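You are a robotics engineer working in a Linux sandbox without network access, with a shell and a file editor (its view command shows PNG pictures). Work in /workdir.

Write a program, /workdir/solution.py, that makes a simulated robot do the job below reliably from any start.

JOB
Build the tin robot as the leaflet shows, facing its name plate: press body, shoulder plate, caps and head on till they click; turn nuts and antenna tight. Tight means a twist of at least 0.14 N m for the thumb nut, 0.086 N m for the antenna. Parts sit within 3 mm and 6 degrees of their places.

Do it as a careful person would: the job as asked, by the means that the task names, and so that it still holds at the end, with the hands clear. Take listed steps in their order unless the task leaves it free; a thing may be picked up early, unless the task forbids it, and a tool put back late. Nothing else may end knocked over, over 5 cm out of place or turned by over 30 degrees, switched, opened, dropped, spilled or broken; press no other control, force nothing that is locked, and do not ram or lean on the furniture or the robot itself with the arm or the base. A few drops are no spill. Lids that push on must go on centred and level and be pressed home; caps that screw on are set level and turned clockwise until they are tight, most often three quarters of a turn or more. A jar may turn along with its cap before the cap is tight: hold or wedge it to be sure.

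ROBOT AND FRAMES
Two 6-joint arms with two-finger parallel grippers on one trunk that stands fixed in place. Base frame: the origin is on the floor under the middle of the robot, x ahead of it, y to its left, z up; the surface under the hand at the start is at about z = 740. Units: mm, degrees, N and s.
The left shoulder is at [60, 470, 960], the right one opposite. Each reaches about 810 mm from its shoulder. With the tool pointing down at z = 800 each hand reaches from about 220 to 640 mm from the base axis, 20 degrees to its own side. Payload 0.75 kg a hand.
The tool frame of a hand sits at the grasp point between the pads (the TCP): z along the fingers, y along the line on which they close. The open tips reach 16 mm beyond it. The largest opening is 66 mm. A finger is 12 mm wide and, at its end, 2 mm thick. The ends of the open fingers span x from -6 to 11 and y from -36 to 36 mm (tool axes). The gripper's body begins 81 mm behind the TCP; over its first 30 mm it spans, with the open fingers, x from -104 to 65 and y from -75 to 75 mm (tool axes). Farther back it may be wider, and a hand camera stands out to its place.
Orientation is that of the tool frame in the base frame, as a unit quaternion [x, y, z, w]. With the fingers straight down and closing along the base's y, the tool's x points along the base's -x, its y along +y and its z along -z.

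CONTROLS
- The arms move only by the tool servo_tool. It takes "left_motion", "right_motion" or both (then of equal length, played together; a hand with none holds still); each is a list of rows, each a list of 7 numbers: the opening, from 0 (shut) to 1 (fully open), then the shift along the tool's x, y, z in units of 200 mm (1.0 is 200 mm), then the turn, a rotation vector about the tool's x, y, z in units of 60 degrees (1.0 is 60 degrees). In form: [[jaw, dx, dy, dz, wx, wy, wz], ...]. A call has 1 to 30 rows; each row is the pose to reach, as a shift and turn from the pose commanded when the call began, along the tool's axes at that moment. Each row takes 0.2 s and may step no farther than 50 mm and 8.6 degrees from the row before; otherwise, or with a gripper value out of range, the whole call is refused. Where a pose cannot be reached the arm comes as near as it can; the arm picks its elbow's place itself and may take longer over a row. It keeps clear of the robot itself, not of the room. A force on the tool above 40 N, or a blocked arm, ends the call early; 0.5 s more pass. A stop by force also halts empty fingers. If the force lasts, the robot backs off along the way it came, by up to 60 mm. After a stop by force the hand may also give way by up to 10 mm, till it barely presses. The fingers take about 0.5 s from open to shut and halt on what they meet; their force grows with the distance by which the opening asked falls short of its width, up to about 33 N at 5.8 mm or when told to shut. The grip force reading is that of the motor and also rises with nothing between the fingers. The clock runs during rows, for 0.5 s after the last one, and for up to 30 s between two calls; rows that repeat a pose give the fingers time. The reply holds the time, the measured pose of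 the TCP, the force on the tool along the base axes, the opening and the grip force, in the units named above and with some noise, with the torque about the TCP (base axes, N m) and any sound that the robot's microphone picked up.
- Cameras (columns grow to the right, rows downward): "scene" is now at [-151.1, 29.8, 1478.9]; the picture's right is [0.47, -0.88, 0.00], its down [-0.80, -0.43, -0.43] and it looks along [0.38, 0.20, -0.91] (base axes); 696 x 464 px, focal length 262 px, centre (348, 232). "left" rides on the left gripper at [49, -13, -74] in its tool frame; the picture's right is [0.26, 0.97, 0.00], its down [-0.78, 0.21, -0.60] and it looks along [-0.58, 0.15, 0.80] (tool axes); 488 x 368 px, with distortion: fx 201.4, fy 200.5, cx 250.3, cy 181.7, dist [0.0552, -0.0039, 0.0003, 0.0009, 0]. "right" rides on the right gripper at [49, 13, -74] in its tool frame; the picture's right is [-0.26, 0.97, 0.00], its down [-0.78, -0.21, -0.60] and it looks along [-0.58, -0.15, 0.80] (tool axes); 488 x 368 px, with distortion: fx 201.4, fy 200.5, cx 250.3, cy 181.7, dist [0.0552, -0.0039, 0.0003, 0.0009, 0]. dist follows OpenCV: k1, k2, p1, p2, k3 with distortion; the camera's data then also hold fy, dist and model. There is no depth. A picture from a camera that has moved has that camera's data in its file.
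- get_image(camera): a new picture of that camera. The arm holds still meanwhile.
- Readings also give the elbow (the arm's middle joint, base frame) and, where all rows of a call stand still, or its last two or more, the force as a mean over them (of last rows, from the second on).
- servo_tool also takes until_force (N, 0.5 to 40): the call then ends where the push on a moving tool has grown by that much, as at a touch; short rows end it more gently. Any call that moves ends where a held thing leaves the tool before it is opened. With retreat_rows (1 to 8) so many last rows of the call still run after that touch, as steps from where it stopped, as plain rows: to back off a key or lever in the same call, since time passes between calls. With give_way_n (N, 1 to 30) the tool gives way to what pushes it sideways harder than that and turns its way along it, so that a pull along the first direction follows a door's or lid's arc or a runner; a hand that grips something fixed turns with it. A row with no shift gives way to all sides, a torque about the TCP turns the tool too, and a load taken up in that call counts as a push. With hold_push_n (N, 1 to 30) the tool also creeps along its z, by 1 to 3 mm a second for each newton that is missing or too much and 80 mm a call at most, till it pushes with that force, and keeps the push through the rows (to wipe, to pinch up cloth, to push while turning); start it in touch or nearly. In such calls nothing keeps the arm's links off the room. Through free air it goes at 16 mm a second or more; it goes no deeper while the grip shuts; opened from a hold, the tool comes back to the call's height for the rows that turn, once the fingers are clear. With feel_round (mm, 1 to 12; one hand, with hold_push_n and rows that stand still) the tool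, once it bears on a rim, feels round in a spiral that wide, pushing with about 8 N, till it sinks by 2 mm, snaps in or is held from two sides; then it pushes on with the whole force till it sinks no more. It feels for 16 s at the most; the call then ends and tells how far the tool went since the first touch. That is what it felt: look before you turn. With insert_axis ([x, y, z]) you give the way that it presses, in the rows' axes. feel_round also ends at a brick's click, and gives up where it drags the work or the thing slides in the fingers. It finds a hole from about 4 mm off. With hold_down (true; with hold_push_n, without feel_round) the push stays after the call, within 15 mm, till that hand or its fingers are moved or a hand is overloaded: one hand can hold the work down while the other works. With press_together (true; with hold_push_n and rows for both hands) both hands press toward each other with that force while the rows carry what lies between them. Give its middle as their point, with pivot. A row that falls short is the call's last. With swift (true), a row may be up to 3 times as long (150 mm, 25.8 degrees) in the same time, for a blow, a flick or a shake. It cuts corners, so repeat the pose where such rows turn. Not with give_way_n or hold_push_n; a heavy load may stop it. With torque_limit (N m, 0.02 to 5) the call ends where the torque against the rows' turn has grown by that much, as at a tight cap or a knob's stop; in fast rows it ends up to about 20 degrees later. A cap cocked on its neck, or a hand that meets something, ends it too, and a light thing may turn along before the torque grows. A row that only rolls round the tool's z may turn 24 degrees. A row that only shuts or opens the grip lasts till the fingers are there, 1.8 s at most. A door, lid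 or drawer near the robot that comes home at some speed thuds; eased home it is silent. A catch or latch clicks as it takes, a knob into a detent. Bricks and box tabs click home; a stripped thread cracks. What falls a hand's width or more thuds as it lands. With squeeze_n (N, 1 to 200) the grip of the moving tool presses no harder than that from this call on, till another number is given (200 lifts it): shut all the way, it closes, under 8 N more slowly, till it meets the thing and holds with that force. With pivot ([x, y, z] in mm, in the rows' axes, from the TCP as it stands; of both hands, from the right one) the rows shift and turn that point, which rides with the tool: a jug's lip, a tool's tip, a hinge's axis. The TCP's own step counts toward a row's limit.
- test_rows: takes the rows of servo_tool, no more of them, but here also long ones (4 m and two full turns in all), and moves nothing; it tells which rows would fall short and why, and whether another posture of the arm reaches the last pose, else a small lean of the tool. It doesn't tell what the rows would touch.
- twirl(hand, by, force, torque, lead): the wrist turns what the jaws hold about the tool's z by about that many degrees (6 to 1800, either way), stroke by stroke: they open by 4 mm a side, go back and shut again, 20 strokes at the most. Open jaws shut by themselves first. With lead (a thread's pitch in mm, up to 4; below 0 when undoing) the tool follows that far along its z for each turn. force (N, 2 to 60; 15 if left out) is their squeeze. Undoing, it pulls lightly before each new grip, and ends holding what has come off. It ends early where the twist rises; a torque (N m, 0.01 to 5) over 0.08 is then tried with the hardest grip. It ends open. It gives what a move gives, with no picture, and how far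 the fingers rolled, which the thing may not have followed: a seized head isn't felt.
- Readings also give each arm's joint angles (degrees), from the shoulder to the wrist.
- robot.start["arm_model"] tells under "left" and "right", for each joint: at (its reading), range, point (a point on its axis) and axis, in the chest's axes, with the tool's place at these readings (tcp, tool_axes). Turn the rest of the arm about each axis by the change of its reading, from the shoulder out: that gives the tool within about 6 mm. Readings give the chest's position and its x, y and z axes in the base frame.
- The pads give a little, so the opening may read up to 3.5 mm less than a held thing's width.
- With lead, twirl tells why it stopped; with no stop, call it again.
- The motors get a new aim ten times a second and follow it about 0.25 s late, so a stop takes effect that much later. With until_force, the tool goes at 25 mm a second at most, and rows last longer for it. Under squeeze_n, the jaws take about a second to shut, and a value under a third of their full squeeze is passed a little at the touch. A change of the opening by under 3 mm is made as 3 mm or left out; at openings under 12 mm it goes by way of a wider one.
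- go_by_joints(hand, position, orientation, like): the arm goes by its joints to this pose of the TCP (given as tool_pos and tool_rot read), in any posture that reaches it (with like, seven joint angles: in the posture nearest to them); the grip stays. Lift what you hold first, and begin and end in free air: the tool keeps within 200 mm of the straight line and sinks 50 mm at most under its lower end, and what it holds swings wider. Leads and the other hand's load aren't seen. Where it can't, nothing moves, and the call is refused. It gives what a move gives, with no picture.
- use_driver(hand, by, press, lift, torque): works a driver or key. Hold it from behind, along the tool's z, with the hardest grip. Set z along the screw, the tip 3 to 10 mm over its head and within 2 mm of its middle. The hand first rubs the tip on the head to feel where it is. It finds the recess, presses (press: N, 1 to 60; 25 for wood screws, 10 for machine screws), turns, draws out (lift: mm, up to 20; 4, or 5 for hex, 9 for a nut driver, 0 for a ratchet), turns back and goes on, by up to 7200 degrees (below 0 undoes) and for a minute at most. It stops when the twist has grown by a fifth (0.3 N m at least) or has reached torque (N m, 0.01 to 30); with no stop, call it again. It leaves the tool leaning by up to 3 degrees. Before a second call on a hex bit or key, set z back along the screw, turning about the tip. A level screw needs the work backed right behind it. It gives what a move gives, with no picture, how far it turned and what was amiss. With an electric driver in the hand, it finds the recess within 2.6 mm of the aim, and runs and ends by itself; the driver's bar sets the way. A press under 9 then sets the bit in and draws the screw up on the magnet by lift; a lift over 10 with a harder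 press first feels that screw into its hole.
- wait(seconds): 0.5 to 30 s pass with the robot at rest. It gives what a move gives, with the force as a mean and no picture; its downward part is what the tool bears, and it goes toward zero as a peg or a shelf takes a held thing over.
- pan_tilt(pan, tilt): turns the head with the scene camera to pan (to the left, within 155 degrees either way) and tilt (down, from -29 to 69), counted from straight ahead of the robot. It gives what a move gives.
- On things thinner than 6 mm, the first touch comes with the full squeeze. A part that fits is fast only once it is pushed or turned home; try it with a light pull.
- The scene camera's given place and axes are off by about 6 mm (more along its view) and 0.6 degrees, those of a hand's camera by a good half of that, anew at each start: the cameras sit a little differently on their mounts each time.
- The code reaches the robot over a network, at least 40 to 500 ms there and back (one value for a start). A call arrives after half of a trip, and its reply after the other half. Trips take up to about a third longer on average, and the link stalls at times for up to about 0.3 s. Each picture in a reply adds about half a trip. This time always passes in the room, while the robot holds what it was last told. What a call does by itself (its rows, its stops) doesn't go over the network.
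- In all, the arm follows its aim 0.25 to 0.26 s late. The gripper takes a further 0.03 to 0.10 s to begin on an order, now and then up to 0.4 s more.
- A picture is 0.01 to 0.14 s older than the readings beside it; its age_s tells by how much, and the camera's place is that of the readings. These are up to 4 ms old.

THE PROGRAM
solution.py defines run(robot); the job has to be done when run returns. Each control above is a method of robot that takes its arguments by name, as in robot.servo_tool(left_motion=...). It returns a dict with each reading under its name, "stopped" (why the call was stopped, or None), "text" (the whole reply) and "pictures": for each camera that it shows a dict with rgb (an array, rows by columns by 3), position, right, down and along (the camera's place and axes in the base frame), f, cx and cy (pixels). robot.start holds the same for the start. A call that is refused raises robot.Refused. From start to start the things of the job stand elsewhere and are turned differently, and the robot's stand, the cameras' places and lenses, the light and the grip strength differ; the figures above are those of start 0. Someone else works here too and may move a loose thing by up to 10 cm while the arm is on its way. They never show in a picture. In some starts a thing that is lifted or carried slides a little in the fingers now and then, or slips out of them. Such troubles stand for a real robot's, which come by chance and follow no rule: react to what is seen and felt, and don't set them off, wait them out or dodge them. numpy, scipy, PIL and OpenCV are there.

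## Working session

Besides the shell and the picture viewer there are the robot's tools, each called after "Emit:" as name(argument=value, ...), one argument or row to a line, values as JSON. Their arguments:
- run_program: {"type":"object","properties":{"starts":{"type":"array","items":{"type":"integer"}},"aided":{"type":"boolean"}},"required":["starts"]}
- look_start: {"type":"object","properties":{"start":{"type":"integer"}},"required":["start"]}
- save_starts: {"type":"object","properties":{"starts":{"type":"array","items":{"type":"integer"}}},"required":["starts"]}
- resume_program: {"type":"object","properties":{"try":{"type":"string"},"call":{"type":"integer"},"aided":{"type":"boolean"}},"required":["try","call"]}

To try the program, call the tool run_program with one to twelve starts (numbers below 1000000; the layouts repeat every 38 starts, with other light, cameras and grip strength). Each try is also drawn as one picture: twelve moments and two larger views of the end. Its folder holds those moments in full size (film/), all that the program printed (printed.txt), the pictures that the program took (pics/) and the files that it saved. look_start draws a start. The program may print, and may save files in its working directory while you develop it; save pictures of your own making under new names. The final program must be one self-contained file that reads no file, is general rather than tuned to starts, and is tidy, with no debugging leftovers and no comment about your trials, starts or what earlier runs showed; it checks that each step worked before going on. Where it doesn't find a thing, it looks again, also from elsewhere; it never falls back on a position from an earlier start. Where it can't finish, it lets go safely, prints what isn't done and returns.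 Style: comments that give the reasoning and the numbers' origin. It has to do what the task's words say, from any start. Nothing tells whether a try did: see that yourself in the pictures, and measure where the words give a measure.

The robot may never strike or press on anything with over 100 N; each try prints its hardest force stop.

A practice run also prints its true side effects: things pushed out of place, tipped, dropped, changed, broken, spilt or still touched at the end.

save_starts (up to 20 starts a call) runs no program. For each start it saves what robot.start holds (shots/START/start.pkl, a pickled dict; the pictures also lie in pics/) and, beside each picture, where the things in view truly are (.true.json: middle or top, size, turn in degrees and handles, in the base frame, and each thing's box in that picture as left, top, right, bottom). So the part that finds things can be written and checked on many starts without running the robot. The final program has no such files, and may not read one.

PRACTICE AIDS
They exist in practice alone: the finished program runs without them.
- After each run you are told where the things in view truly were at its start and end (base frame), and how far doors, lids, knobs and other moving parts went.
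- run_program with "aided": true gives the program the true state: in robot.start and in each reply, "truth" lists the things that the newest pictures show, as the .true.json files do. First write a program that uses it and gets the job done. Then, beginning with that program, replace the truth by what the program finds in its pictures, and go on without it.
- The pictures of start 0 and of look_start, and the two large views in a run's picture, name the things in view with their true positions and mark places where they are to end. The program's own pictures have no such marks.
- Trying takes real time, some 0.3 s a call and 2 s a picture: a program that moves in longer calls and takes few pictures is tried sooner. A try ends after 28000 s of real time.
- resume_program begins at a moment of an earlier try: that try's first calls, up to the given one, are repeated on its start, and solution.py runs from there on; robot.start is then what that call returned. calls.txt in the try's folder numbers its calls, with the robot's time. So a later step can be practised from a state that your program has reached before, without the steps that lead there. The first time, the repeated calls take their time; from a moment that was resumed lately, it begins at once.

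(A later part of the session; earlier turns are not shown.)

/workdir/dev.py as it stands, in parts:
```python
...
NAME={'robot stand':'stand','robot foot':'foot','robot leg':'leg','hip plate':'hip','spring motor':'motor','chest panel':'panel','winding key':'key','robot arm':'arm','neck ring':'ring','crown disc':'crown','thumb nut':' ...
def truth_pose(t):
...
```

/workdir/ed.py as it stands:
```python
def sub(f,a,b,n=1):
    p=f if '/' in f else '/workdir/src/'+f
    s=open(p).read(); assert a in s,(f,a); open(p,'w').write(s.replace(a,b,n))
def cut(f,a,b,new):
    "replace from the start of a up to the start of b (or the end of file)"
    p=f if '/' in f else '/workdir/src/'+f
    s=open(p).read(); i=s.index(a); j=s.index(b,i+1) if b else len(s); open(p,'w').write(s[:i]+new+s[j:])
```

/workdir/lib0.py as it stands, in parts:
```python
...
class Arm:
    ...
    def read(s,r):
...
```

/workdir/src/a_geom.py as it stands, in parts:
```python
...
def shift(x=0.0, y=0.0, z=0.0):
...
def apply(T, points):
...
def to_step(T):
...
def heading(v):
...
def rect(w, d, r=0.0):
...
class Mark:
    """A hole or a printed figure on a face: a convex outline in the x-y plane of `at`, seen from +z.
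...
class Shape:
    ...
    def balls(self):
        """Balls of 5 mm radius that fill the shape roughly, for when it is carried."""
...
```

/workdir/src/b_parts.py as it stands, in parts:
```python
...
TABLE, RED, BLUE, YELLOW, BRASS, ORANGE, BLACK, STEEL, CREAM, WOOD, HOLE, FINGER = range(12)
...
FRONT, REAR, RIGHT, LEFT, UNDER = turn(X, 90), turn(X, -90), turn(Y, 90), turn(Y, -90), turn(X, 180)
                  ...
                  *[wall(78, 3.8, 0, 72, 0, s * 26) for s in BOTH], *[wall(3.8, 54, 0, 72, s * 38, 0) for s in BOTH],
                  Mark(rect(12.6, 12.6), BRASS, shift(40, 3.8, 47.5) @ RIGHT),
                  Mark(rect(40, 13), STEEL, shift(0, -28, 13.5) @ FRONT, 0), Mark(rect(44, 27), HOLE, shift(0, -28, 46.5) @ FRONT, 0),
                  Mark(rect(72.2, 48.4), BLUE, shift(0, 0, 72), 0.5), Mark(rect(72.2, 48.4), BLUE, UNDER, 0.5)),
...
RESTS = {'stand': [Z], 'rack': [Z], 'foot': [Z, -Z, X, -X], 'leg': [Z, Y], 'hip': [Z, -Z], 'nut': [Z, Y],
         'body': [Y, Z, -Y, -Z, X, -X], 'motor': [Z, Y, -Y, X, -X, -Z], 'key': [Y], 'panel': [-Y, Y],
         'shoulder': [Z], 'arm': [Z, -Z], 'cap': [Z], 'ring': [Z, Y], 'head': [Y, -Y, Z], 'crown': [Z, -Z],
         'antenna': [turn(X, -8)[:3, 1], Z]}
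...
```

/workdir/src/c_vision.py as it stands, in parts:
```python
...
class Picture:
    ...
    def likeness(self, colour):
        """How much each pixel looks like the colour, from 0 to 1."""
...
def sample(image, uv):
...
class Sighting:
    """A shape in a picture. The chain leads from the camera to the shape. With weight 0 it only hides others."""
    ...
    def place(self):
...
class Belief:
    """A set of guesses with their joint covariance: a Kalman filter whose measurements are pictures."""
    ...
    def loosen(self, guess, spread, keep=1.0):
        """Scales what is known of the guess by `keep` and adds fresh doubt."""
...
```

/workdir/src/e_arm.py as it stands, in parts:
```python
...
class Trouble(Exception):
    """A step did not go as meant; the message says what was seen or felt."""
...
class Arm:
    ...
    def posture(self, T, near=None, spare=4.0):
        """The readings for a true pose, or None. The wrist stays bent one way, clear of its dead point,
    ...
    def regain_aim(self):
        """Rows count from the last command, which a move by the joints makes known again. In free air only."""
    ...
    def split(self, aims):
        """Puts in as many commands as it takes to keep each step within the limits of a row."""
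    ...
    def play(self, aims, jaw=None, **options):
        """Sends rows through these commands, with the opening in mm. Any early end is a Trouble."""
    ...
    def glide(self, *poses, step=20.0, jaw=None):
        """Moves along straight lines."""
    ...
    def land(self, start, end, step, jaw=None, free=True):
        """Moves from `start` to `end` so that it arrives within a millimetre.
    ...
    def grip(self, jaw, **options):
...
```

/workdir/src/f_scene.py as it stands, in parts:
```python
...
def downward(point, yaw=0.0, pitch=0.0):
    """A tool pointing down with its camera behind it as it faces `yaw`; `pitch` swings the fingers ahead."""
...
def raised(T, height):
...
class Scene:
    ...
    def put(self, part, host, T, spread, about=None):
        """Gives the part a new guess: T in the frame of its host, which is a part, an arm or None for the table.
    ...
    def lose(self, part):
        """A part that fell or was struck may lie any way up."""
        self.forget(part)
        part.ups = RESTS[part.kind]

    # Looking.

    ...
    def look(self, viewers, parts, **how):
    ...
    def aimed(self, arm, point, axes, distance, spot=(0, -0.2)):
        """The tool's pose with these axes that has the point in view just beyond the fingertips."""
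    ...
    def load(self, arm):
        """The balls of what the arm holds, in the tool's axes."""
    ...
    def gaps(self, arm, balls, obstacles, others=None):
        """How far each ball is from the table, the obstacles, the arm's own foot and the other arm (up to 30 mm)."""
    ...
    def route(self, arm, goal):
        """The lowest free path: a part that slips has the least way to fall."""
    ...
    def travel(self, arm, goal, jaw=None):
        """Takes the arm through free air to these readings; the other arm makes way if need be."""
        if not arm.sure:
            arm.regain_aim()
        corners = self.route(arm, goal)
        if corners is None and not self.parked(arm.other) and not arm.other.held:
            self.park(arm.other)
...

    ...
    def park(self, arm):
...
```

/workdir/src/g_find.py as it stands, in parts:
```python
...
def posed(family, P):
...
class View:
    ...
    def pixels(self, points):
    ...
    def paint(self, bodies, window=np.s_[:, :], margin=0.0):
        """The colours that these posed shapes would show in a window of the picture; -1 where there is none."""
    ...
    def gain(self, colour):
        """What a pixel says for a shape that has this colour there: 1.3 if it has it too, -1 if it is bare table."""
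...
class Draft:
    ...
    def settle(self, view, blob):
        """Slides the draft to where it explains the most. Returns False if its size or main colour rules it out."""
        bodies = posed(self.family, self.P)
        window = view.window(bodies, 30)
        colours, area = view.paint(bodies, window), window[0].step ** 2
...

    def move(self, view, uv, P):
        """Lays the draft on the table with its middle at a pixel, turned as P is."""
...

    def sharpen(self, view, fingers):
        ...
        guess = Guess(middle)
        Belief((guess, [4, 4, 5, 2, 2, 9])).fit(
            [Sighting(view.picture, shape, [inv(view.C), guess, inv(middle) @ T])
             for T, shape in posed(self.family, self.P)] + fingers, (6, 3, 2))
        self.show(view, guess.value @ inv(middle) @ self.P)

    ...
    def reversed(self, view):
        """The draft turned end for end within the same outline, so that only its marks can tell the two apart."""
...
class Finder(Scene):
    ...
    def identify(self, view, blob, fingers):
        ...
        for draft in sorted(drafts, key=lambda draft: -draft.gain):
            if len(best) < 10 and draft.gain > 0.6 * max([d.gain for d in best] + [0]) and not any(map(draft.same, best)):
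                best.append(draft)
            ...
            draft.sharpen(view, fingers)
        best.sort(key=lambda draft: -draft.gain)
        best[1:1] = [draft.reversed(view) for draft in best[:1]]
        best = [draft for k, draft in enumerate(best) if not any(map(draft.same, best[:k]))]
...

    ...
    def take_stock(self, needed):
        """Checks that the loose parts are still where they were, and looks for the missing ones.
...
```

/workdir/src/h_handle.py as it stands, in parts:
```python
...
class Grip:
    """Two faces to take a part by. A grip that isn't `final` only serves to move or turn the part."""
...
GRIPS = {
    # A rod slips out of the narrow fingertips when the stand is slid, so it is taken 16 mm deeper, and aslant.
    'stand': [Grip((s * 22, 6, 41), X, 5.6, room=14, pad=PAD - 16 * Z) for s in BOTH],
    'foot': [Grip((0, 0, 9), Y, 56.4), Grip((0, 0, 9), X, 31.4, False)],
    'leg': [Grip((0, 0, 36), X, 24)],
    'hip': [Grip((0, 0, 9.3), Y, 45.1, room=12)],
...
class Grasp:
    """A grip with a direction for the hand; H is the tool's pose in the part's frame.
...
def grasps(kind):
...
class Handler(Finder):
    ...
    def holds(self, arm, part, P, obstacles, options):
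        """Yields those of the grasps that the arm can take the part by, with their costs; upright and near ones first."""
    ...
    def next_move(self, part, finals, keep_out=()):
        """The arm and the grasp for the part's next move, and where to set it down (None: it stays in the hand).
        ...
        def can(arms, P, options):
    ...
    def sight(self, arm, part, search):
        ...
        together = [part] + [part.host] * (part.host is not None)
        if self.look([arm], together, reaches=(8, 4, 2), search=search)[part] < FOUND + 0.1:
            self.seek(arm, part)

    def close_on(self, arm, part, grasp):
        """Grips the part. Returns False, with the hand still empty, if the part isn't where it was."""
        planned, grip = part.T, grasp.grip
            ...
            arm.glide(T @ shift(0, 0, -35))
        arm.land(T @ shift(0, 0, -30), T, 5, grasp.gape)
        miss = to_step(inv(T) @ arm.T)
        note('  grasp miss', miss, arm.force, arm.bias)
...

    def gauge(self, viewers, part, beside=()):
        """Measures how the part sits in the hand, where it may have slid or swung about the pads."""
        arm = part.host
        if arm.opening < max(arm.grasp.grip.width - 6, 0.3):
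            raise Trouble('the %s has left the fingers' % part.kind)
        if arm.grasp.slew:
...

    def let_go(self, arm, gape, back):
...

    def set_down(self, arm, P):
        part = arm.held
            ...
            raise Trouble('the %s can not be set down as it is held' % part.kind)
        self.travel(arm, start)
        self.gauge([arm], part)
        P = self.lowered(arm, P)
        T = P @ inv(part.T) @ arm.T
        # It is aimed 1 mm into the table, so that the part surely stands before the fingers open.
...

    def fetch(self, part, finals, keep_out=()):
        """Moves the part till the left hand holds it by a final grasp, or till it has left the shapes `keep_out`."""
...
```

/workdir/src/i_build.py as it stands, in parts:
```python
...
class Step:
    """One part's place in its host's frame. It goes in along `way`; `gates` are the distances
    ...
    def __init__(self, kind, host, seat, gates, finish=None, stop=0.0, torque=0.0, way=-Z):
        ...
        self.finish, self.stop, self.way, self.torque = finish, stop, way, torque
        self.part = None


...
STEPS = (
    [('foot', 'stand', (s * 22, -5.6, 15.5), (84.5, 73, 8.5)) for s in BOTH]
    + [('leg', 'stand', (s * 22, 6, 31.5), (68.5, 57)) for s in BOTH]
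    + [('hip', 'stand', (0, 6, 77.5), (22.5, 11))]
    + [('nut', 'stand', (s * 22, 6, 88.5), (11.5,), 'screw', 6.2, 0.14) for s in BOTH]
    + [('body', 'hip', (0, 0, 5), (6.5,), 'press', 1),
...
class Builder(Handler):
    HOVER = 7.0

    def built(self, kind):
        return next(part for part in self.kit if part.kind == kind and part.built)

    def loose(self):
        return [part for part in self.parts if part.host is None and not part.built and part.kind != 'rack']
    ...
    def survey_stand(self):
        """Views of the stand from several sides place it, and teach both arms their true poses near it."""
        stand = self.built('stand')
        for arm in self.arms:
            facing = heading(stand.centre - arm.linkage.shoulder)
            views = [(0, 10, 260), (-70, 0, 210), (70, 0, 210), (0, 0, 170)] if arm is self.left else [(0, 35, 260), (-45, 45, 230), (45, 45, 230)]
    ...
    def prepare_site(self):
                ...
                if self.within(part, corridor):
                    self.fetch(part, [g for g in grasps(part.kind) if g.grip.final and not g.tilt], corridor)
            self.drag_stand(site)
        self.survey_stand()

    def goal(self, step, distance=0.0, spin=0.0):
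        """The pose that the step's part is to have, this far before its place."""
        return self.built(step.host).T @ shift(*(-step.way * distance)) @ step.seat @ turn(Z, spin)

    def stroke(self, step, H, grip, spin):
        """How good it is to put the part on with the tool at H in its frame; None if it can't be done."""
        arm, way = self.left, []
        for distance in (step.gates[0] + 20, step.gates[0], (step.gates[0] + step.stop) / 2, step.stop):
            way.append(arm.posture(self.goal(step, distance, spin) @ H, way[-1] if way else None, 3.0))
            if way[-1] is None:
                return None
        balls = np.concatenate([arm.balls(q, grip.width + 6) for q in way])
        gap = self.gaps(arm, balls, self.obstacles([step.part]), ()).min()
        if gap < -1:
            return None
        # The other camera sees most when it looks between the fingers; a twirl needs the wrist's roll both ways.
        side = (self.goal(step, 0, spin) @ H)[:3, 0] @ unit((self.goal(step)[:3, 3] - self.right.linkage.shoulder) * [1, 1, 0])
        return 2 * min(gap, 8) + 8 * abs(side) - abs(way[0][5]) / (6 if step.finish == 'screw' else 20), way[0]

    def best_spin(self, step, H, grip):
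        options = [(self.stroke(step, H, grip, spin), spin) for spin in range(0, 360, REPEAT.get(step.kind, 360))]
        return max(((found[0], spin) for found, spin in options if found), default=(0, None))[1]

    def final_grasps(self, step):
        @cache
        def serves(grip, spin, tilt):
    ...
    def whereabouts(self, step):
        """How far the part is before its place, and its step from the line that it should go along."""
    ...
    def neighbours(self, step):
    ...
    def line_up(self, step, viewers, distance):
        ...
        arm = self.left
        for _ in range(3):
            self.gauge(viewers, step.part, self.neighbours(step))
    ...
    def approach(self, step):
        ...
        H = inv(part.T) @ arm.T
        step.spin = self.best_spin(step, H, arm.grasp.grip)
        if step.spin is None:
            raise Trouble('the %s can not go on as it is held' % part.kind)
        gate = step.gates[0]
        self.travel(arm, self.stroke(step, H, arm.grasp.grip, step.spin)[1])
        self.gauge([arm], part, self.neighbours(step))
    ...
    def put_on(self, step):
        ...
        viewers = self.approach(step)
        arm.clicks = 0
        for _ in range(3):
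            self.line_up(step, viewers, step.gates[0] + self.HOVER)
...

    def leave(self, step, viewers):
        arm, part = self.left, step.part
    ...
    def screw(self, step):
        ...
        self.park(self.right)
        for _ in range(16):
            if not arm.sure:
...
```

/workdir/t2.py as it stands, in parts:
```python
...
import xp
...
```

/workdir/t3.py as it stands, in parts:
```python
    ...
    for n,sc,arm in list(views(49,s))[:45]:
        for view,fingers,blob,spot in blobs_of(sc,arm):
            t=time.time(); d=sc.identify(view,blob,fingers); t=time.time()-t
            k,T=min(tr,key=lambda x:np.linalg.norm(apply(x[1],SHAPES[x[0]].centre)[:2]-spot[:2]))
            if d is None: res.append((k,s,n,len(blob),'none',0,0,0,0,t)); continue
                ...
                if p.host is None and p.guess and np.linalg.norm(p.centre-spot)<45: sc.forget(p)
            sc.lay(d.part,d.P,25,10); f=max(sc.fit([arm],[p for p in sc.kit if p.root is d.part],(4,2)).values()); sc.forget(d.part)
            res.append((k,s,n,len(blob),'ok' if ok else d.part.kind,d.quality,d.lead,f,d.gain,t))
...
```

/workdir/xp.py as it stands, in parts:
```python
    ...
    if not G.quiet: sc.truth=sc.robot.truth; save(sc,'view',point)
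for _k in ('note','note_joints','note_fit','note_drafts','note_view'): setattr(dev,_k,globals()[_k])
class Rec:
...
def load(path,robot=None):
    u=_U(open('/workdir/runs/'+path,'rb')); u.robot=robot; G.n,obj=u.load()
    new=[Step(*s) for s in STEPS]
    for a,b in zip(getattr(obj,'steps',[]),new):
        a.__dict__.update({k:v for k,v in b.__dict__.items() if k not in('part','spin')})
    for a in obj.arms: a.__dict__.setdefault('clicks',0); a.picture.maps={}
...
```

```bash
cd /workdir && python - <<'E'
from ed import *
sub('b_parts.py',"""shift(40, 3.8, 47.5) @ RIGHT),
""","""shift(40, 3.8, 47.5) @ RIGHT), Mark(rect(12, 12), BLACK, shift(40.2, 3.8, 47.5) @ RIGHT, 0),
""")
cut('g_find.py',"        bodies = posed(self.family, self.P)\n        window = view.window(bodies, 30)","    def move(self","""        # The first pass only centres it, since its size in the picture changes with its place.
        for nudges in ([0], np.linspace(-0.4, 0.4, 9)):
            bodies = posed(self.family, self.P)
            window = view.window(bodies, 3 * len(nudges) + 10)
            colours, area = view.paint(bodies, window), window[0].step ** 2
            uv, colours = view.grid[window][colours >= 0], colours[colours >= 0]
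            main = np.bincount(np.r_[colours, TABLE]).argmax()
            # Of a steel part, the blob may hold no more than the face that doesn't mirror the table.
            if not (0.35 < len(uv) * area / len(blob) < (5 if main == STEEL else 2.8)
                    and view.picture.likeness(main)[blob[:, 1], blob[:, 0]].mean() > 0.12):
                return False
            shifts = blob.mean(0) - uv.mean(0) + np.array(list(product(nudges, nudges))) * math.sqrt(len(uv) * area)
            gains = area * sum(sample(view.gain(c), uv[colours == c][:, None] + shifts).sum(0) for c in np.unique(colours))
            self.gain = gains.max()
            self.move(view, view.pixels(apply(self.P, self.part.shape.centre)) + shifts[gains.argmax()], self.P)
        return True

""")
sub('g_find.py',"""        Belief((guess, [4, 4, 5, 2, 2, 9])).fit(
            [Sighting(view.picture, shape, [inv(view.C), guess, inv(middle) @ T])
             for T, shape in posed(self.family, self.P)] + fingers, (6, 3, 2))
""","""        sightings = [Sighting(view.picture, shape, [inv(view.C), guess, inv(middle) @ T]) for T, shape in posed(self.family, self.P)]
        Belief((guess, [4, 4, 5, 2, 2, 9])).fit(sightings + fingers, (8, 4, 2))
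        self.support = max(s.support for s in sightings)
""")
sub('g_find.py',"""        best.sort(key=lambda draft: -draft.gain)
        best[1:1]""","""        best = sorted((draft for draft in best if draft.support > 0.45), key=lambda draft: -draft.gain)
        best[1:1]""")
sub('g_find.py',"if len(best) < 10 and draft.gain > 0.6 * max([d.gain for d in best] + [0]) and not any(map(draft.same, best)):","if (sum(other.rest is draft.rest for other in best) < 4 and len(best) < 12\n                    and draft.gain > 0.4 * max([other.gain for other in best] + [0]) and not any(map(draft.same, best))):")
sub('./t3.py',"sc.lay(d.part,d.P,25,10); f=max(sc.fit([arm],[p for p in sc.kit if p.root is d.part],(4,2)).values())","sc.lay(d.part,d.P,25,10); f=sc.fit([arm],[p for p in sc.kit if p.root is d.part],(4,2))[d.part]")
sub('./t3.py',"for view,fingers,blob,spot in blobs_of(sc,arm):\n","for view,fingers,blob,spot in blobs_of(sc,arm):\n            for p in sc.kit: p.ups=RESTS[p.kind][:1]\n")
E
(timeout 550 python t3.py 0,1 & timeout 550 python t3.py 2,3; wait) && python t4.py;  python t2.py "((1,30,33),(25,27,30),(17,18,20),(2,16,19))" 50 | cut -c1-170
```

```text
antenna 18 q [0.28 0.45 0.57] lead [ 34.  97. 268.] fit [0.31 0.62 0.67] t 0.2
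     BAD 2/27 n228 cap q0.89 l14 f0.85 | 2/59 n428 cap q0.94 l33 f0.86 | 2/97 n397 cap q0.97 l28 f0.84 | 2/99 n306 cap q0.93 l18 f0.85 | 2/101 n348 cap q0.90 l24 f0.85
arm 26 q [0.53 0.67 0.7 ] lead [260. 583. 763.] fit [0.43 0.73 0.75] t 0.2
     BAD 1/49 n677 cap q0.97 l50 f0.85 | 1/72 n479 cap q1.00 l36 f0.86 | 1/74 n449 cap q1.00 l34 f0.85 | 1/76 n499 cap q0.98 l37 f0.86 | 1/79 n447 cap q0.97 l37 f0.86
body 5 q [0.95 0.96 0.99] lead [ 0.  0. 34.] fit [0.77 0.8  0.81] t 0.4
     BAD 0/10 n12474 body q0.98 l0 f0.82 | 1/10 n10743 body q0.97 l0 f0.81
cap 29 q [0.8  0.86 0.95] lead [13. 20. 33.] fit [0.23 0.85 0.85] t 0.1
crown 20 q [0.59 0.83 0.87] lead [ 99. 345. 523.] fit [0.39 0.84 0.85] t 0.2
foot 44 q [0.7  0.77 0.87] lead [ 45. 154. 286.] fit [0.5  0.73 0.81] t 0.2
head 12 q [0.91 0.93 0.95] lead [ 390.  778. 1962.] fit [0.74 0.78 0.8 ] t 0.3
     BAD 2/8 n111 none
hip 8 q [0.94 0.96 0.99] lead [99. 99. 99.] fit [0.76 0.77 0.79] t 0.2
leg 31 q [0.38 0.5  0.58] lead [70. 99. 99.] fit [0.64 0.7  0.74] t 0.2
     BAD 1/56 n410 antenna q0.65 l200 f0.46 | 1/107 n375 antenna q0.68 l54 f0.43 | 3/36 n519 antenna q0.82 l0 f0.44 | 3/38 n745 none
motor 16 q [0.75 0.85 0.9 ] lead [ 22.  72. 122.] fit [0.7  0.75 0.77] t 0.2
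nut 52 q [0.36 0.7  0.79] lead [ 4. 11. 27.] fit [0.37 0.84 0.85] t 0.1
     BAD 2/8 n211 cap q0.69 l0 f0.85
rack 9 q [0.81 0.86 0.9 ] lead [163. 331. 415.] fit [0.78 0.8  0.82] t 0.3
ring 16 q [0.64 0.69 0.76] lead [76. 99. 99.] fit [0.67 0.69 0.74] t 0.1
     BAD 0/62 n823 leg q0.51 l112 f0.68
shoulder 11 q [0.84 0.88 0.94] lead [99. 99. 99.] fit [0.65 0.69 0.73] t 0.2
stand 5 q [0.7  0.75 0.79] lead [284. 293. 335.] fit [0.7  0.71 0.72] t 0.3
     BAD 1/44 n53 none | 2/10 n100 none
1 32 [479. 125. 752.]
        blob 10209 [469. 112.] stand z+ -176 g11518 q0.81 l334 | stand z+ 3 g11346 q0.80 l-334
      fit stand 0.68/233 0.95
      found stand [494.36 121.05 791.26] [-0.  0.  1.] -176.74
  -> None [] 0.6
25 29 [406. 293. 752.]
      fit rack 0.62/135 key 0.14/79 panel 0.27/25 1.82
        blob 7626 [412. 301.] body y+ -177 g8669 q0.95 l61 | body y+ 2 g8649 q0.95 l-61 | body y+ 91 g7956 q0.94 l-369
      fit body 0.81/147 1.21
      found body [400.63 294.29 767.98] [0. 1. 0.] -177.46
        blob 180 [488. 273.] 
        blob 294 [497. 278.] leg z+ 0 g377 q0.40 l99
  -> None [] 0.6
17 20 [585. 356. 752.]
      fit rack 0.85/142 panel 0.83/43 0.65
        blob 9021 [594. 361.] body y+ -96 g10844 q0.96 l101 | body y+ 83 g10815 q0.95 l-101 | body y+ -4 g10161 q0.95 l-408
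      fit body 0.81/158 1.56
      found body [585.25 356.54 767.97] [-0.  1. -0.] -96.54
        blob 1188 [405. 463.] foot z+ 8 g935 q0.76 l73 | foot z+ -171 g896 q0.73 l-73 | foot z+ -63 g885 q0.91 l-184
  -> None [] 0.6
2 18 [658.  32. 752.]
        blob 2637 [632. 156.] motor z+ 100 g1091 q0.32 l212 | hip z+ 7 g1283 q0.35 l-212
        blob 579 [605. -51.] nut z+ 0 g486 q0.74 l16 | cap z+ 1 g464 q0.71 l-16
      fit nut 0.84/37 0.14
      found nut [606.84 -54.77 747.2 ] [ 0. -0.  1.] -1.75
        blob 302 [ 586. -143.] antenna y+ 27 g286 q0.39 l194 | antenna y+ -152 g30 q0.04 l-194
      fit antenna 0.54/52 0.05
        blob 262 [679.  44.] 
  -> [679.5   44.06 752.  ] [] 0.6
```

```bash
cd /workdir && ls runs/050_start1 | grep -v -E '^(ck_|ov_)'; python - <<'E'
from ed import *
sub('f_scene.py',"""        if not arm.sure:
            arm.regain_aim()
        corners = self.route(arm, goal)
""","""        if goal is None:
            raise Trouble('a place is out of reach of the %s arm' % arm.side)
        if not arm.sure:
            arm.regain_aim()
        corners = self.route(arm, goal)
""")
sub('h_handle.py',"""< FOUND + 0.1:
            self.seek(arm, part)
""","""< FOUND + 0.1:
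            if part.built and part.host:
                raise Trouble('the %s is not seen in its place' % part.kind)
            self.seek(arm, part)
""")
sub('h_handle.py',"""        arm.land(T @ shift(0, 0, -30), T, 5, grasp.gape)
""","""        part.ups = RESTS[part.kind]
        arm.land(T @ shift(0, 0, -30), T, 5, grasp.gape)
""")
sub('h_handle.py',"""        if arm.opening < max(arm.grasp.grip.width - 6, 0.3):
            raise""","""        if self.empty(arm):
            raise""")
sub('h_handle.py',"    def gauge(self","""    def empty(self, arm):
        return arm.opening < max(arm.grasp.grip.width - 6, 0.3)

    def gauge(self""")
sub('h_handle.py',"    def set_down(self, arm, P):","    def set_down(self, arm, P, blind=False):")
sub('h_handle.py',"""        self.travel(arm, start)
        self.gauge([arm], part)
""","""        self.travel(arm, start)
        if not blind:
            self.gauge([arm], part)
""")
sub('h_handle.py',"    def fetch(self",'''    def put_away(self, arm):
        """Sets down what the hand holds, whichever way it can; how it then lies has to be seen anew."""
        part = arm.held
        obstacles = self.obstacles()
        spots = self.spots(part, arm, obstacles)
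        for up in RESTS[part.kind][:2] if part.kind in RACKED else [Z, *RESTS[part.kind]]:
            for P in islice((P for spot in spots for P in self.places(arm, part, arm.grasp, up, spot, obstacles)), 1):
                self.set_down(arm, P, blind=True)
                part.ups = RESTS[part.kind]
                return
        raise Trouble('there is no place to set the %s down' % part.kind)

    def fetch(self''')
sub('h_handle.py',"for up in RESTS[part.kind][:2] if part.kind in RACKED else [Z, *RESTS[part.kind]]:","for up in [Z, *RESTS[part.kind]]:")
sub('i_build.py',"        self.part = None\n","        self.part, self.spin, self.clicked, self.done = None, 0, False, False\n")
sub('i_build.py',"""        self.survey_stand()

""","""        self.survey_stand()
        self.clear_shadow()

    def clear_shadow(self):
        \"\"\"Moves away the parts that no hand could get at once the robot has grown beside them.\"\"\"
        stand, places, grown = self.built('stand'), {}, []
        places['stand'] = stand.T
        for step in self.steps:
            places[step.kind] = places[step.host] @ step.seat
            for part in self.loose():
                if part.kind == step.kind and np.linalg.norm(part.centre - stand.centre) < 240:
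                    finals, fixtures = self.upright_grasps(part), self.fixtures
                    try:
                        self.fixtures = fixtures + grown
                        self.next_move(part, finals)
                        continue
                    except Trouble:
                        note('shadowed', part.kind, part.centre)
                    finally:
                        self.fixtures = fixtures
                    self.fetch(part, finals, [(stand.T, Shape(rod(300, 0, 250, BLACK)))])
            grown.append((places[step.kind], SHAPES[step.kind]))

    def upright_grasps(self, part):
        return [g for g in grasps(part.kind) if g.grip.final and not g.tilt]

""")
sub('i_build.py',"stand, places, grown = self.built('stand'), {}, []\n        places['stand'] = stand.T\n","stand = self.built('stand')\n        places, robot = {'stand': stand.T}, []\n")
sub('i_build.py',"fixtures + grown","fixtures + robot")
sub('i_build.py',"grown.append(","robot.append(")
sub('i_build.py',"self.fetch(part, [g for g in grasps(part.kind) if g.grip.final and not g.tilt], corridor)","self.fetch(part, self.upright_grasps(part), corridor)")
sub('i_build.py',"    HOVER = 7.0\n","""    HOVER = 7.0

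    def __init__(self, robot):
        super().__init__(robot)
        self.steps = [Step(*step) for step in STEPS]
""")
sub('i_build.py',"""        step.spin = self.best_spin(step, H, arm.grasp.grip)
        if step.spin is None:
            raise Trouble('the %s can not go on as it is held' % part.kind)
        gate = step.gates[0]
""","""        spin = self.best_spin(step, H, arm.grasp.grip)
        if spin is None:
            raise Trouble('the %s can not go on as it is held' % part.kind)
        step.spin, gate = spin, step.gates[0]
""")
sub('i_build.py',"        arm.clicks = 0\n        for _ in range(3):","        for _ in range(3):")
sub('i_build.py',"self.clicked, self.done = None, 0, False, False","self.done = None, 0, False")
cut('i_build.py',"    def leave(self","        for _ in range(16):",'''    def seat(self, step, spread, distance=0.0):
        """From now on the step's part counts as a piece of the robot."""
        self.put(step.part, self.built(step.host), shift(*(-step.way * distance)) @ step.seat, spread)
        step.part.built, step.spin = True, 0

    def in_place(self, step, viewers):
        """Measures the part where it sits. The job allows 3 mm and 6 degrees; the cameras' own error is taken off that."""
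        self.belief.loosen(self.built('stand').guess, [0.5, 0.5, 0, 0, 0, 0.4])
        found = self.look(viewers, [step.part] + self.neighbours(step), reaches=(8, 4, 2))[step.part]
        distance, error = self.whereabouts(step)
        note('placed', step.kind, found, distance, error)
        error[5] *= REPEAT.get(step.kind) != ROUND
        return step.part in self.hidden or (found > FOUND and math.hypot(distance, *error[:3]) < 2.6 and np.linalg.norm(error[3:]) < 4.5)

    def leave(self, step, viewers):
        arm = self.left
        self.seat(step, [0.7, 0.7, 1.5, 0.7, 0.7, 2.5])
        self.let_go(arm, arm.grasp.grip.width + 10, max(step.gates[0] - 20, 0) + 35)
        if not self.in_place(step, viewers):
            note('NOT IN PLACE', step.kind)
        self.park(self.right)

    def take_hold(self, step):
        """Grips a part that sits on the robot, square to its place and with the fingers just wide enough."""
        arm, part = self.left, step.part
        grips = {grip: Grip(grip.centre, grip.axis, grip.width, room=12, pad=grip.pad) for grip in GRIPS[part.kind]}
        options = [Grasp(grips[g.grip], g.spin, 0) for g in self.upright_grasps(part)]
        obstacles = self.obstacles([part, part.host])
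        for _, grasp in sorted(islice(self.holds(arm, part, self.goal(step), obstacles, options), 8), key=lambda hold: hold[0]):
            self.park(self.right)
            self.travel(arm, arm.posture(self.goal(step) @ grasp.H @ shift(0, 0, -self.BACK), None, 0.5), Arm.FULL)
            self.in_place(step, [arm])
            T = self.goal(step, self.whereabouts(step)[0]) @ grasp.H
            arm.land(T @ shift(0, 0, -30), T, 4, grasp.gape)
            arm.grasp = grasp
            return
        raise Trouble('the left hand can not get at the %s in its place' % part.kind)

    def square_up(self, step):
        """The fingers turn a part back that has swung round in the play of its square peg."""
        arm = self.left
        for _ in range(3):
            self.take_hold(step)
            arm.grip(0)
            self.belief.loosen(step.part.guess, [0.3, 0.3, 0, 0, 0, 4])
            self.let_go(arm, arm.grasp.gape, self.BACK)
            if self.in_place(step, [arm]) and abs(self.whereabouts(step)[1][5]) < 3:
                return
        raise Trouble('the %s does not sit square' % step.kind)

    def screw(self, step):
        """Runs the part down its thread in strokes of the wrist, then tightens it by the torque that is read."""
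        arm, part, stand = self.left, step.part, self.built('stand')
        gape, sense = arm.grasp.grip.width + 14, arm.linkage.sign
        arm.grip(gape)
        self.park(self.right)
''')
E
cat > src/j_job.py <<'E'


# ---------------------------------------------------------------------------
# The job: the leaflet's steps in turn, each tried again from a fresh look when it fails.
# ---------------------------------------------------------------------------

class Job(Builder):
    TRIES = 5

    def choose(self, step):
        """The nearest loose part for the step, after a look at the table."""
        kin = [part for part in self.kit if part.kind == step.kind and not part.built]
        self.take_stock([])
        if not any(part in self.parts for part in kin):
            self.take_stock([part.root for part in kin])
        kin = [part for part in kin if part in self.parts]
        if not kin:
            raise Trouble('the %s was not found' % step.kind)
        return min(kin, key=lambda part: np.linalg.norm(part.centre - self.left.linkage.shoulder))

    def set_up(self):
        self.take_stock(self.kit)
        if not self.built('stand').guess:
            raise Trouble('the stand was not found')
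        self.prepare_site()

    def carry_out(self, step):
        """Takes up the step where the last attempt left it."""
        arm = self.left
        if step.part and step.part.built:
            self.take_hold(step)
        else:
            if not arm.held:
                step.part = self.choose(step)
                self.fetch(step.part, self.final_grasps(step))
                arm.clicks = 0
                note_stage(self, 'held ' + step.kind)
            viewers = self.put_on(step)
            if step.finish == 'screw':
                self.seat(step, [0.3, 0.3, 1, 0.3, 0.3, 1], step.stop)
            else:
                if step.finish == 'press':
                    self.press(step)
                self.leave(step, viewers)
        if step.finish == 'screw':
            self.screw(step)
        step.done = True
        note_stage(self, 'done ' + step.kind)

    def straighten(self):
        """Tightening the antenna swings the head round in its neck, and the arms have as much play."""
        for step in reversed(self.steps):
            if step.kind == 'head':
                self.square_up(step)

    def back_off(self, arm):
        """Draws an empty hand out from between things, along its fingers if it can."""
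        if arm.jaw < arm.opening + 2:
            arm.grip(arm.opening + 12)
        if self.gaps(arm, arm.balls(), self.obstacles()).min() < 15:
            for T in (arm.T @ shift(0, 0, -35), raised(arm.T, 35)):
                if arm.posture(T, arm.q, 0.5) is not None:
                    arm.glide(T, step=10)
                    break

    def recover(self, last=False):
        """Brings both hands into free air, empty. What came from the rack can't stand, so it is kept till the last."""
        step = next((step for step in self.steps if not step.done), None)
        for arm in self.arms:
            part = arm.held
            if part and self.empty(arm):
                self.lose(part)
            if not arm.held:
                self.back_off(arm)
            elif step and part is step.part and self.built(step.host).guess:
                distance, error = self.whereabouts(step)
                if distance < step.gates[0] + self.HOVER and np.linalg.norm(error[:3]) < 15:
                    self.draw_out(step)
        for arm in self.arms:
            if arm.held and (last or arm.held.kind not in RACKED):
                self.put_away(arm)

    def attempt(self, action, *arguments):
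        for tries in range(self.TRIES):
            try:
                if tries:
                    self.recover()
                return action(*arguments)
            except Trouble as trouble:
                print('Trouble: %s.' % trouble)
                note_stage(self, 'TROUBLE %s' % trouble)
        raise Trouble('it failed %d times over' % self.TRIES)

    def finish(self):
        self.recover(last=True)
        for arm in self.arms:
            self.park(arm)

    def run(self):
        try:
            self.attempt(self.set_up)
            note_stage(self, 'set up')
            for step in self.steps:
                if not step.done:
                    self.attempt(self.carry_out, step)
            self.attempt(self.straighten)
            print('The robot is built.')
        except Trouble as trouble:
            left = [step.kind for step in self.steps if not step.done] or ['the squaring of the head']
            print('Giving up, as %s. Not done: %s.' % (trouble, ', '.join(left)))
        try:
            self.attempt(self.finish)
        except Trouble:
            print('The hands could not be taken clear.')


def run(robot):
    Job(robot).run()
E
python - <<'E'
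from ed import *
sub('./xp.py',"for _k in ('note',","""def note_stage(sc,tag):
    if G.quiet: return
    sc.truth=sc.robot.truth; save(sc,tag)
    k=tag.split()[-1]
    if sc.truth and tag.startswith('done'):
        for cam in ('left',): 
            note('   truth',[(np.round(to_step(inv(truth_pose(st)[1])@truth_pose(t)[1]),1).tolist()) for st in sc.truth if st['name']=='robot stand' for t in sc.truth if NAME.get(t['name'])==k and t['foot_top_z'][0]>750])
def report(sc):
    seen={}
    def grab(cam):
        sc.robot.get_image(camera=cam)
        for t in sc.robot.truth or []: seen[t['name'],tuple(np.round(t['centre']))]=t
    grab('scene'); st=sc.built('stand')
    for arm,yaw,z in ((sc.left,0,200),(sc.right,0,200)):
        p=st.T[:3,3]+z*Z; f=heading(p-arm.linkage.shoulder)
        for pitch,d in product((45,30,60),(200,240,280)):
            q=arm.posture(sc.aimed(arm,p,downward(p,f+yaw,pitch),d,(0,-.5)))
            if q is not None and sc.gaps(arm,arm.balls(q),sc.obstacles()).min()>15:
                sc.travel(arm,q,66); grab(arm.side); sc.park(arm); break
    json.dump(list(seen.values()),open('final.json','w'))
for _k in ('note_stage','note',""")
sub('./xp.py',"    new=[Step(*s) for s in STEPS]\n    for a,b in zip(getattr(obj,'steps',[]),new):\n        a.__dict__.update({k:v for k,v in b.__dict__.items() if k not in('part','spin')})","    new=[Step(*s) for s in STEPS]\n    for a,b in zip(getattr(obj,'steps',[]),new):\n        a.__dict__.update({k:v for k,v in b.__dict__.items() if k not in('part','spin','done')})")
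E
grep -n "return func\|truth" xp.py | head -20; python -c "
import json; print(json.load(open('shots/4/pics/000_scene.true.json'))['things'][0])"
```

```text
calls.txt
film
film.png
joints.txt
log.txt
out.txt
pics
printed.txt
solution.py
21:    if not G.quiet: sc.truth=sc.robot.truth; save(sc,'view',point)
24:    sc.truth=sc.robot.truth; save(sc,tag)
26:    if sc.truth and tag.startswith('done'):
28:            note('   truth',[(np.round(to_step(inv(truth_pose(st)[1])@truth_pose(t)[1]),1).tolist()) for st in sc.truth if st['name']=='robot stand' for t in sc.truth if NAME.get(t['name'])==k and t['foot_top_z'][0]>750])
33:        for t in sc.robot.truth or []: seen[t['name'],tuple(np.round(t['centre']))]=t
45:    def __init__(s,robot,n0=0): s.r=robot; s.start=robot.start; s.Refused=robot.Refused; G.n=n0; s.truth=robot.start.get('truth'); s.log=open('log.txt','a'); s.last=robot.start
54:            if r.get('truth'): s.truth=r['truth']
85:    for n,T in [truth_pose(t) for t in things if t['name'] in NAME]+list(extra):
90:        c=[truth_pose(t)[1] for t in s.robot.truth if NAME.get(t['name'])==part.kind]
99:    for n,T in [truth_pose(t) for t in things]:
164:    note('TRUTH',[(t['centre'],t['yaw'],t['tilt'],t['foot_top_z']) for t in robot.truth if name in t['name']])
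{'name': 'robot stand', 'centre': [473.0, 48.0, 790.0], 'size': [130.0, 100.0, 100.0], 'yaw': 89.0, 'tilt': 0, 'foot_top_z': [740.0, 840.0], 'box': [326, 202, 375, 241]}
```

```bash
cd /workdir && python - <<'E'
from ed import *
sub('j_job.py',"""        if step.part and step.part.built:
            self.take_hold(step)
        else:
            if not arm.held:""","""        if step.part and step.part.built:
            if step.finish == 'screw':
                self.take_hold(step)
        else:
            if not arm.held:""")
E
cat > solution.py <<'E'
import sys; sys.path.insert(0,'/workdir')
from xp import *
def run(robot):
    sc=Job(Rec(robot)); sc.run(); note_stage(sc,'end'); report(sc)
E
python -m pyflakes --version 2>/dev/null; python -c "import xp"
```

```text
(no output)
```

Emit:
run_program(
  starts=[0,1,2,3],
  aided=true,
)

```text
start 0: the program ran to its end; ended at 1607 s after 917 calls; force stops 0; side effects: none; picture: runs/051_start0/film.png
truly, at the start (base frame, mm): robot stand middle [496.0, 127.0, 790.0], turned 49.0 degrees; robot foot middle [300.0, 320.0, 748.0], turned -51.0 degrees; robot leg middle [343.0, 3.0, 763.0], turned -14.0 degrees; robot foot middle [555.0, 260.0, 748.0], turned -166.0 degrees; robot leg middle [470.0, 261.0, 763.0], turned 135.0 degrees; hip plate middle [373.0, 565.0, 745.0], turned 111.0 degrees; spring motor middle [377.0, 466.0, 757.0], turned 111.0 degrees; chest panel middle [578.0, 450.0, 761.0], turned -87.0 degrees; winding key middle [582.0, 376.0, 763.0], turned -87.0 degrees; robot arm middle [412.0, -134.0, 748.0], turned 71.0 degrees; robot arm middle [283.0, -153.0, 748.0], turned 163.0 degrees; neck ring middle [313.0, -52.0, 745.0], turned -49.0 degrees; crown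 disc middle [562.0, -118.0, 745.0], turned 82.0 degrees; thumb nut middle [534.0, 606.0, 747.0], turned 100.0 degrees; robot body middle [456.0, 381.0, 768.0], turned 177.0 degrees; shoulder plate middle [337.0, 145.0, 758.0], turned 123.0 degrees
truly, at the end (base frame, mm): robot stand middle [461.0, 154.0, 790.0], turned 47.0 degrees; robot foot middle [450.0, 134.0, 764.0], turned 46.0 degrees; robot foot middle [479.0, 167.0, 764.0], turned 47.0 degrees; robot leg middle [441.0, 142.0, 795.0], turned 53.0 degrees; winding key middle [481.0, 188.0, 869.0], turned 46.0 degrees; robot arm middle [516.0, 172.0, 909.0], turned 46.0 degrees; robot arm middle [446.0, 98.0, 909.0], turned 46.0 degrees; neck ring middle [457.0, 158.0, 906.0], turned -89.0 degrees; crown disc middle [457.0, 158.0, 955.0], turned 81.0 degrees; robot body middle [457.0, 158.0, 859.0], turned 47.0 degrees; shoulder plate middle [457.0, 158.0, 907.0], turned -134.0 degrees; shoulder cap middle [492.0, 195.0, 925.0], turned -119.0 degrees; shoulder cap middle [422.0, 121.0, 925.0], turned 82.0 degrees; robot head middle [457.0, 158.0, 940.0], turned 44.0 degrees; antenna middle [458.0, 157.0, 983.0], turned -36.0 degrees; slotted parts holder middle [578.0, 410.0, 753.0], turned -86.0 degrees
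Trouble: the fingers shut to 17.5 mm on the shoulder.
Trouble: the fingers shut to 17.5 mm on the shoulder.
Trouble: the head does not sit square.
Trouble: the head does not sit square.
The robot is built.

start 1: the program ran to its end; ended at 930 s after 489 calls; force stops 0; side effects: none; picture: runs/051_start1/film.png
truly, at the start (base frame, mm): robot stand middle [489.0, 116.0, 790.0], turned -177.0 degrees; robot foot middle [393.0, 305.0, 748.0], turned -141.0 degrees; robot leg middle [586.0, 477.0, 763.0], turned -105.0 degrees; robot foot middle [474.0, 220.0, 748.0], turned 0.0 degrees; robot leg middle [605.0, 87.0, 763.0], turned 138.0 degrees; hip plate middle [367.0, 602.0, 745.0], turned 95.0 degrees; spring motor middle [568.0, 559.0, 757.0], turned -65.0 degrees; chest panel middle [642.0, 342.0, 761.0], turned -81.0 degrees; winding key middle [654.0, 269.0, 763.0], turned -81.0 degrees; robot arm middle [515.0, -204.0, 748.0], turned 7.0 degrees; robot arm middle [432.0, -275.0, 748.0], turned -129.0 degrees; neck ring middle [302.0, 112.0, 745.0], turned -15.0 degrees; crown disc middle [695.0, -225.0, 745.0], turned -131.0 degrees; thumb nut middle [359.0, 518.0, 747.0], turned 39.0 degrees; thumb nut middle [635.0, 161.0, 747.0], turned 78.0 degrees; robot body middle [392.0, 399.0, 768.0], turned 173.0 degrees
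truly, at the end (base frame, mm): robot stand middle [445.0, 175.0, 790.0], turned 158.0 degrees; robot foot middle [468.0, 171.0, 764.0], turned 159.0 degrees; robot foot middle [426.0, 188.0, 764.0], turned 159.0 degrees; robot leg middle [423.0, 177.0, 795.0], turned -174.0 degrees; hip plate middle [443.0, 169.0, 823.0], turned -22.0 degrees; spring motor middle [442.0, 166.0, 869.0], turned 158.0 degrees; chest panel middle [645.0, 341.0, 761.0], turned -79.0 degrees; winding key middle [518.0, 272.0, 742.0], turned -56.0 degrees; robot arm middle [515.0, -204.0, 748.0], turned 7.0 degrees; robot arm middle [432.0, -275.0, 748.0], turned -129.0 degrees; neck ring middle [302.0, 112.0, 745.0], turned -15.0 degrees; crown disc middle [695.0, -225.0, 745.0], turned -131.0 degrees; robot body middle [443.0, 169.0, 859.0], turned 158.0 degrees; shoulder plate middle [434.0, -76.0, 758.0], turned 57.0 degrees; shoulder cap middle [544.0, -9.0, 747.0], turned -94.0 degrees; shoulder cap middle [394.0, -196.0, 747.0], turned 5.0 degrees
Trouble: the stand is not where it was.
Trouble: the key is not where it was.
Trouble: no hand can get at the key.
Trouble: no hand can get at the key.
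Trouble: no hand can get at the key.
Trouble: no hand can get at the key.
Giving up, as it failed 5 times over. Not done: key, panel, shoulder, arm, arm, cap, cap, ring, head, crown, antenna.

start 2: the program ran to its end; ended at 1397 s after 793 calls; force stops 0; side effects: none; picture: runs/051_start2/film.png
truly, at the start (base frame, mm): robot stand middle [475.0, 29.0, 790.0], turned -95.0 degrees; robot foot middle [521.0, 264.0, 748.0], turned -156.0 degrees; robot leg middle [671.0, 47.0, 763.0], turned -9.0 degrees; robot foot middle [592.0, 347.0, 748.0], turned -48.0 degrees; robot leg middle [516.0, 180.0, 763.0], turned -92.0 degrees; hip plate middle [430.0, 351.0, 745.0], turned -161.0 degrees; spring motor middle [699.0, 303.0, 757.0], turned 168.0 degrees; chest panel middle [604.0, 251.0, 761.0], turned -82.0 degrees; winding key middle [615.0, 177.0, 763.0], turned -82.0 degrees; robot arm middle [568.0, -372.0, 748.0], turned 58.0 degrees; robot arm middle [396.0, -356.0, 748.0], turned -167.0 degrees; neck ring middle [363.0, 76.0, 745.0], turned -170.0 degrees; crown disc middle [485.0, -180.0, 745.0], turned -145.0 degrees; thumb nut middle [605.0, -55.0, 747.0], turned -95.0 degrees; thumb nut middle [333.0, 11.0, 747.0], turned -154.0 degrees; robot body middle [598.0, 529.0, 768.0], turned 73.0 degrees
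truly, at the end (base frame, mm): robot stand middle [361.0, 215.0, 790.0], turned -82.0 degrees; robot foot middle [352.0, 237.0, 764.0], turned -81.0 degrees; robot leg middle [671.0, 47.0, 763.0], turned -9.0 degrees; robot foot middle [359.0, 193.0, 764.0], turned -82.0 degrees; robot leg middle [364.0, 238.0, 795.0], turned -163.0 degrees; hip plate middle [430.0, 351.0, 745.0], turned -161.0 degrees; spring motor middle [699.0, 303.0, 757.0], turned 168.0 degrees; chest panel middle [604.0, 251.0, 761.0], turned -82.0 degrees; winding key middle [615.0, 177.0, 763.0], turned -82.0 degrees; robot arm middle [568.0, -372.0, 748.0], turned 58.0 degrees; robot arm middle [396.0, -356.0, 748.0], turned -167.0 degrees; neck ring middle [517.0, 373.0, 745.0], turned -110.0 degrees; crown disc middle [485.0, -180.0, 745.0], turned -145.0 degrees; thumb nut middle [605.0, -55.0, 747.0], turned -95.0 degrees; thumb nut middle [333.0, 11.0, 747.0], turned -154.0 degrees; robot body middle [598.0, 529.0, 768.0], turned 73.0 degrees
Trouble: the left arm was stopped: stopped in row 23 (left hand): the held thing left the tool; the commanded pose is now the measured one.
Trouble: the foot can not go on as it is held.
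Trouble: the foot can not go on as it is held.
Trouble: the leg was not found.
Trouble: the leg was not found.
Trouble: the leg was not found.
Trouble: the leg was not found.
Trouble: the leg was not found.
Giving up, as it failed 5 times over. Not done: leg, hip, nut, nut, body, motor, key, panel, shoulder, arm, arm, cap, cap, ring, head, crown, antenna.

start 3: the program ran to its end; ended at 1094 s after 520 calls; force stops 0; side effects: none; picture: runs/051_start3/film.png
truly, at the start (base frame, mm): robot stand middle [559.0, 45.0, 790.0], turned -39.0 degrees; robot foot middle [455.0, -97.0, 748.0], turned 44.0 degrees; robot leg middle [441.0, 79.0, 763.0], turned 130.0 degrees; robot foot middle [338.0, 103.0, 748.0], turned 16.0 degrees; robot leg middle [421.0, 24.0, 763.0], turned 74.0 degrees; hip plate middle [340.0, 282.0, 745.0], turned 147.0 degrees; spring motor middle [444.0, 322.0, 757.0], turned 92.0 degrees; chest panel middle [596.0, 330.0, 761.0], turned -71.0 degrees; winding key middle [620.0, 260.0, 763.0], turned -71.0 degrees; robot arm middle [432.0, -406.0, 748.0], turned 162.0 degrees; robot arm middle [354.0, -268.0, 748.0], turned 71.0 degrees; neck ring middle [615.0, -71.0, 745.0], turned 76.0 degrees; crown disc middle [593.0, -230.0, 745.0], turned -167.0 degrees; thumb nut middle [478.0, 447.0, 747.0], turned 61.0 degrees; thumb nut middle [485.0, 395.0, 747.0], turned 124.0 degrees; robot body middle [470.0, 216.0, 768.0], turned -51.0 degrees
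truly, at the end (base frame, mm): robot stand middle [436.0, 187.0, 790.0], turned -94.0 degrees; robot foot middle [429.0, 165.0, 764.0], turned -93.0 degrees; robot leg middle [443.0, 208.0, 795.0], turned 80.0 degrees; robot foot middle [432.0, 209.0, 764.0], turned -94.0 degrees; robot leg middle [441.0, 165.0, 795.0], turned 2.0 degrees; hip plate middle [442.0, 186.0, 823.0], turned 86.0 degrees; spring motor middle [446.0, 186.0, 869.0], turned -94.0 degrees; chest panel middle [596.0, 330.0, 761.0], turned -71.0 degrees; winding key middle [327.0, 303.0, 753.0], turned -20.0 degrees; robot arm middle [432.0, -406.0, 748.0], turned 162.0 degrees; robot arm middle [354.0, -268.0, 748.0], turned 71.0 degrees; neck ring middle [615.0, -71.0, 745.0], turned 76.0 degrees; crown disc middle [593.0, -230.0, 745.0], turned -167.0 degrees; robot body middle [442.0, 186.0, 859.0], turned -93.0 degrees; shoulder plate middle [347.0, -96.0, 758.0], turned -117.0 degrees; shoulder cap middle [510.0, -194.0, 747.0], turned 56.0 degrees
Trouble: the fingers shut to 54.8 mm on the hip.
Trouble: the key stops 2 mm short of its place.
Trouble: the key can not go on as it is held.
Trouble: the key can not go on as it is held.
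Trouble: the key can not go on as it is held.
Trouble: the key can not go on as it is held.
Giving up, as it failed 5 times over. Not done: key, panel, shoulder, arm, arm, cap, cap, ring, head, crown, antenna.
```

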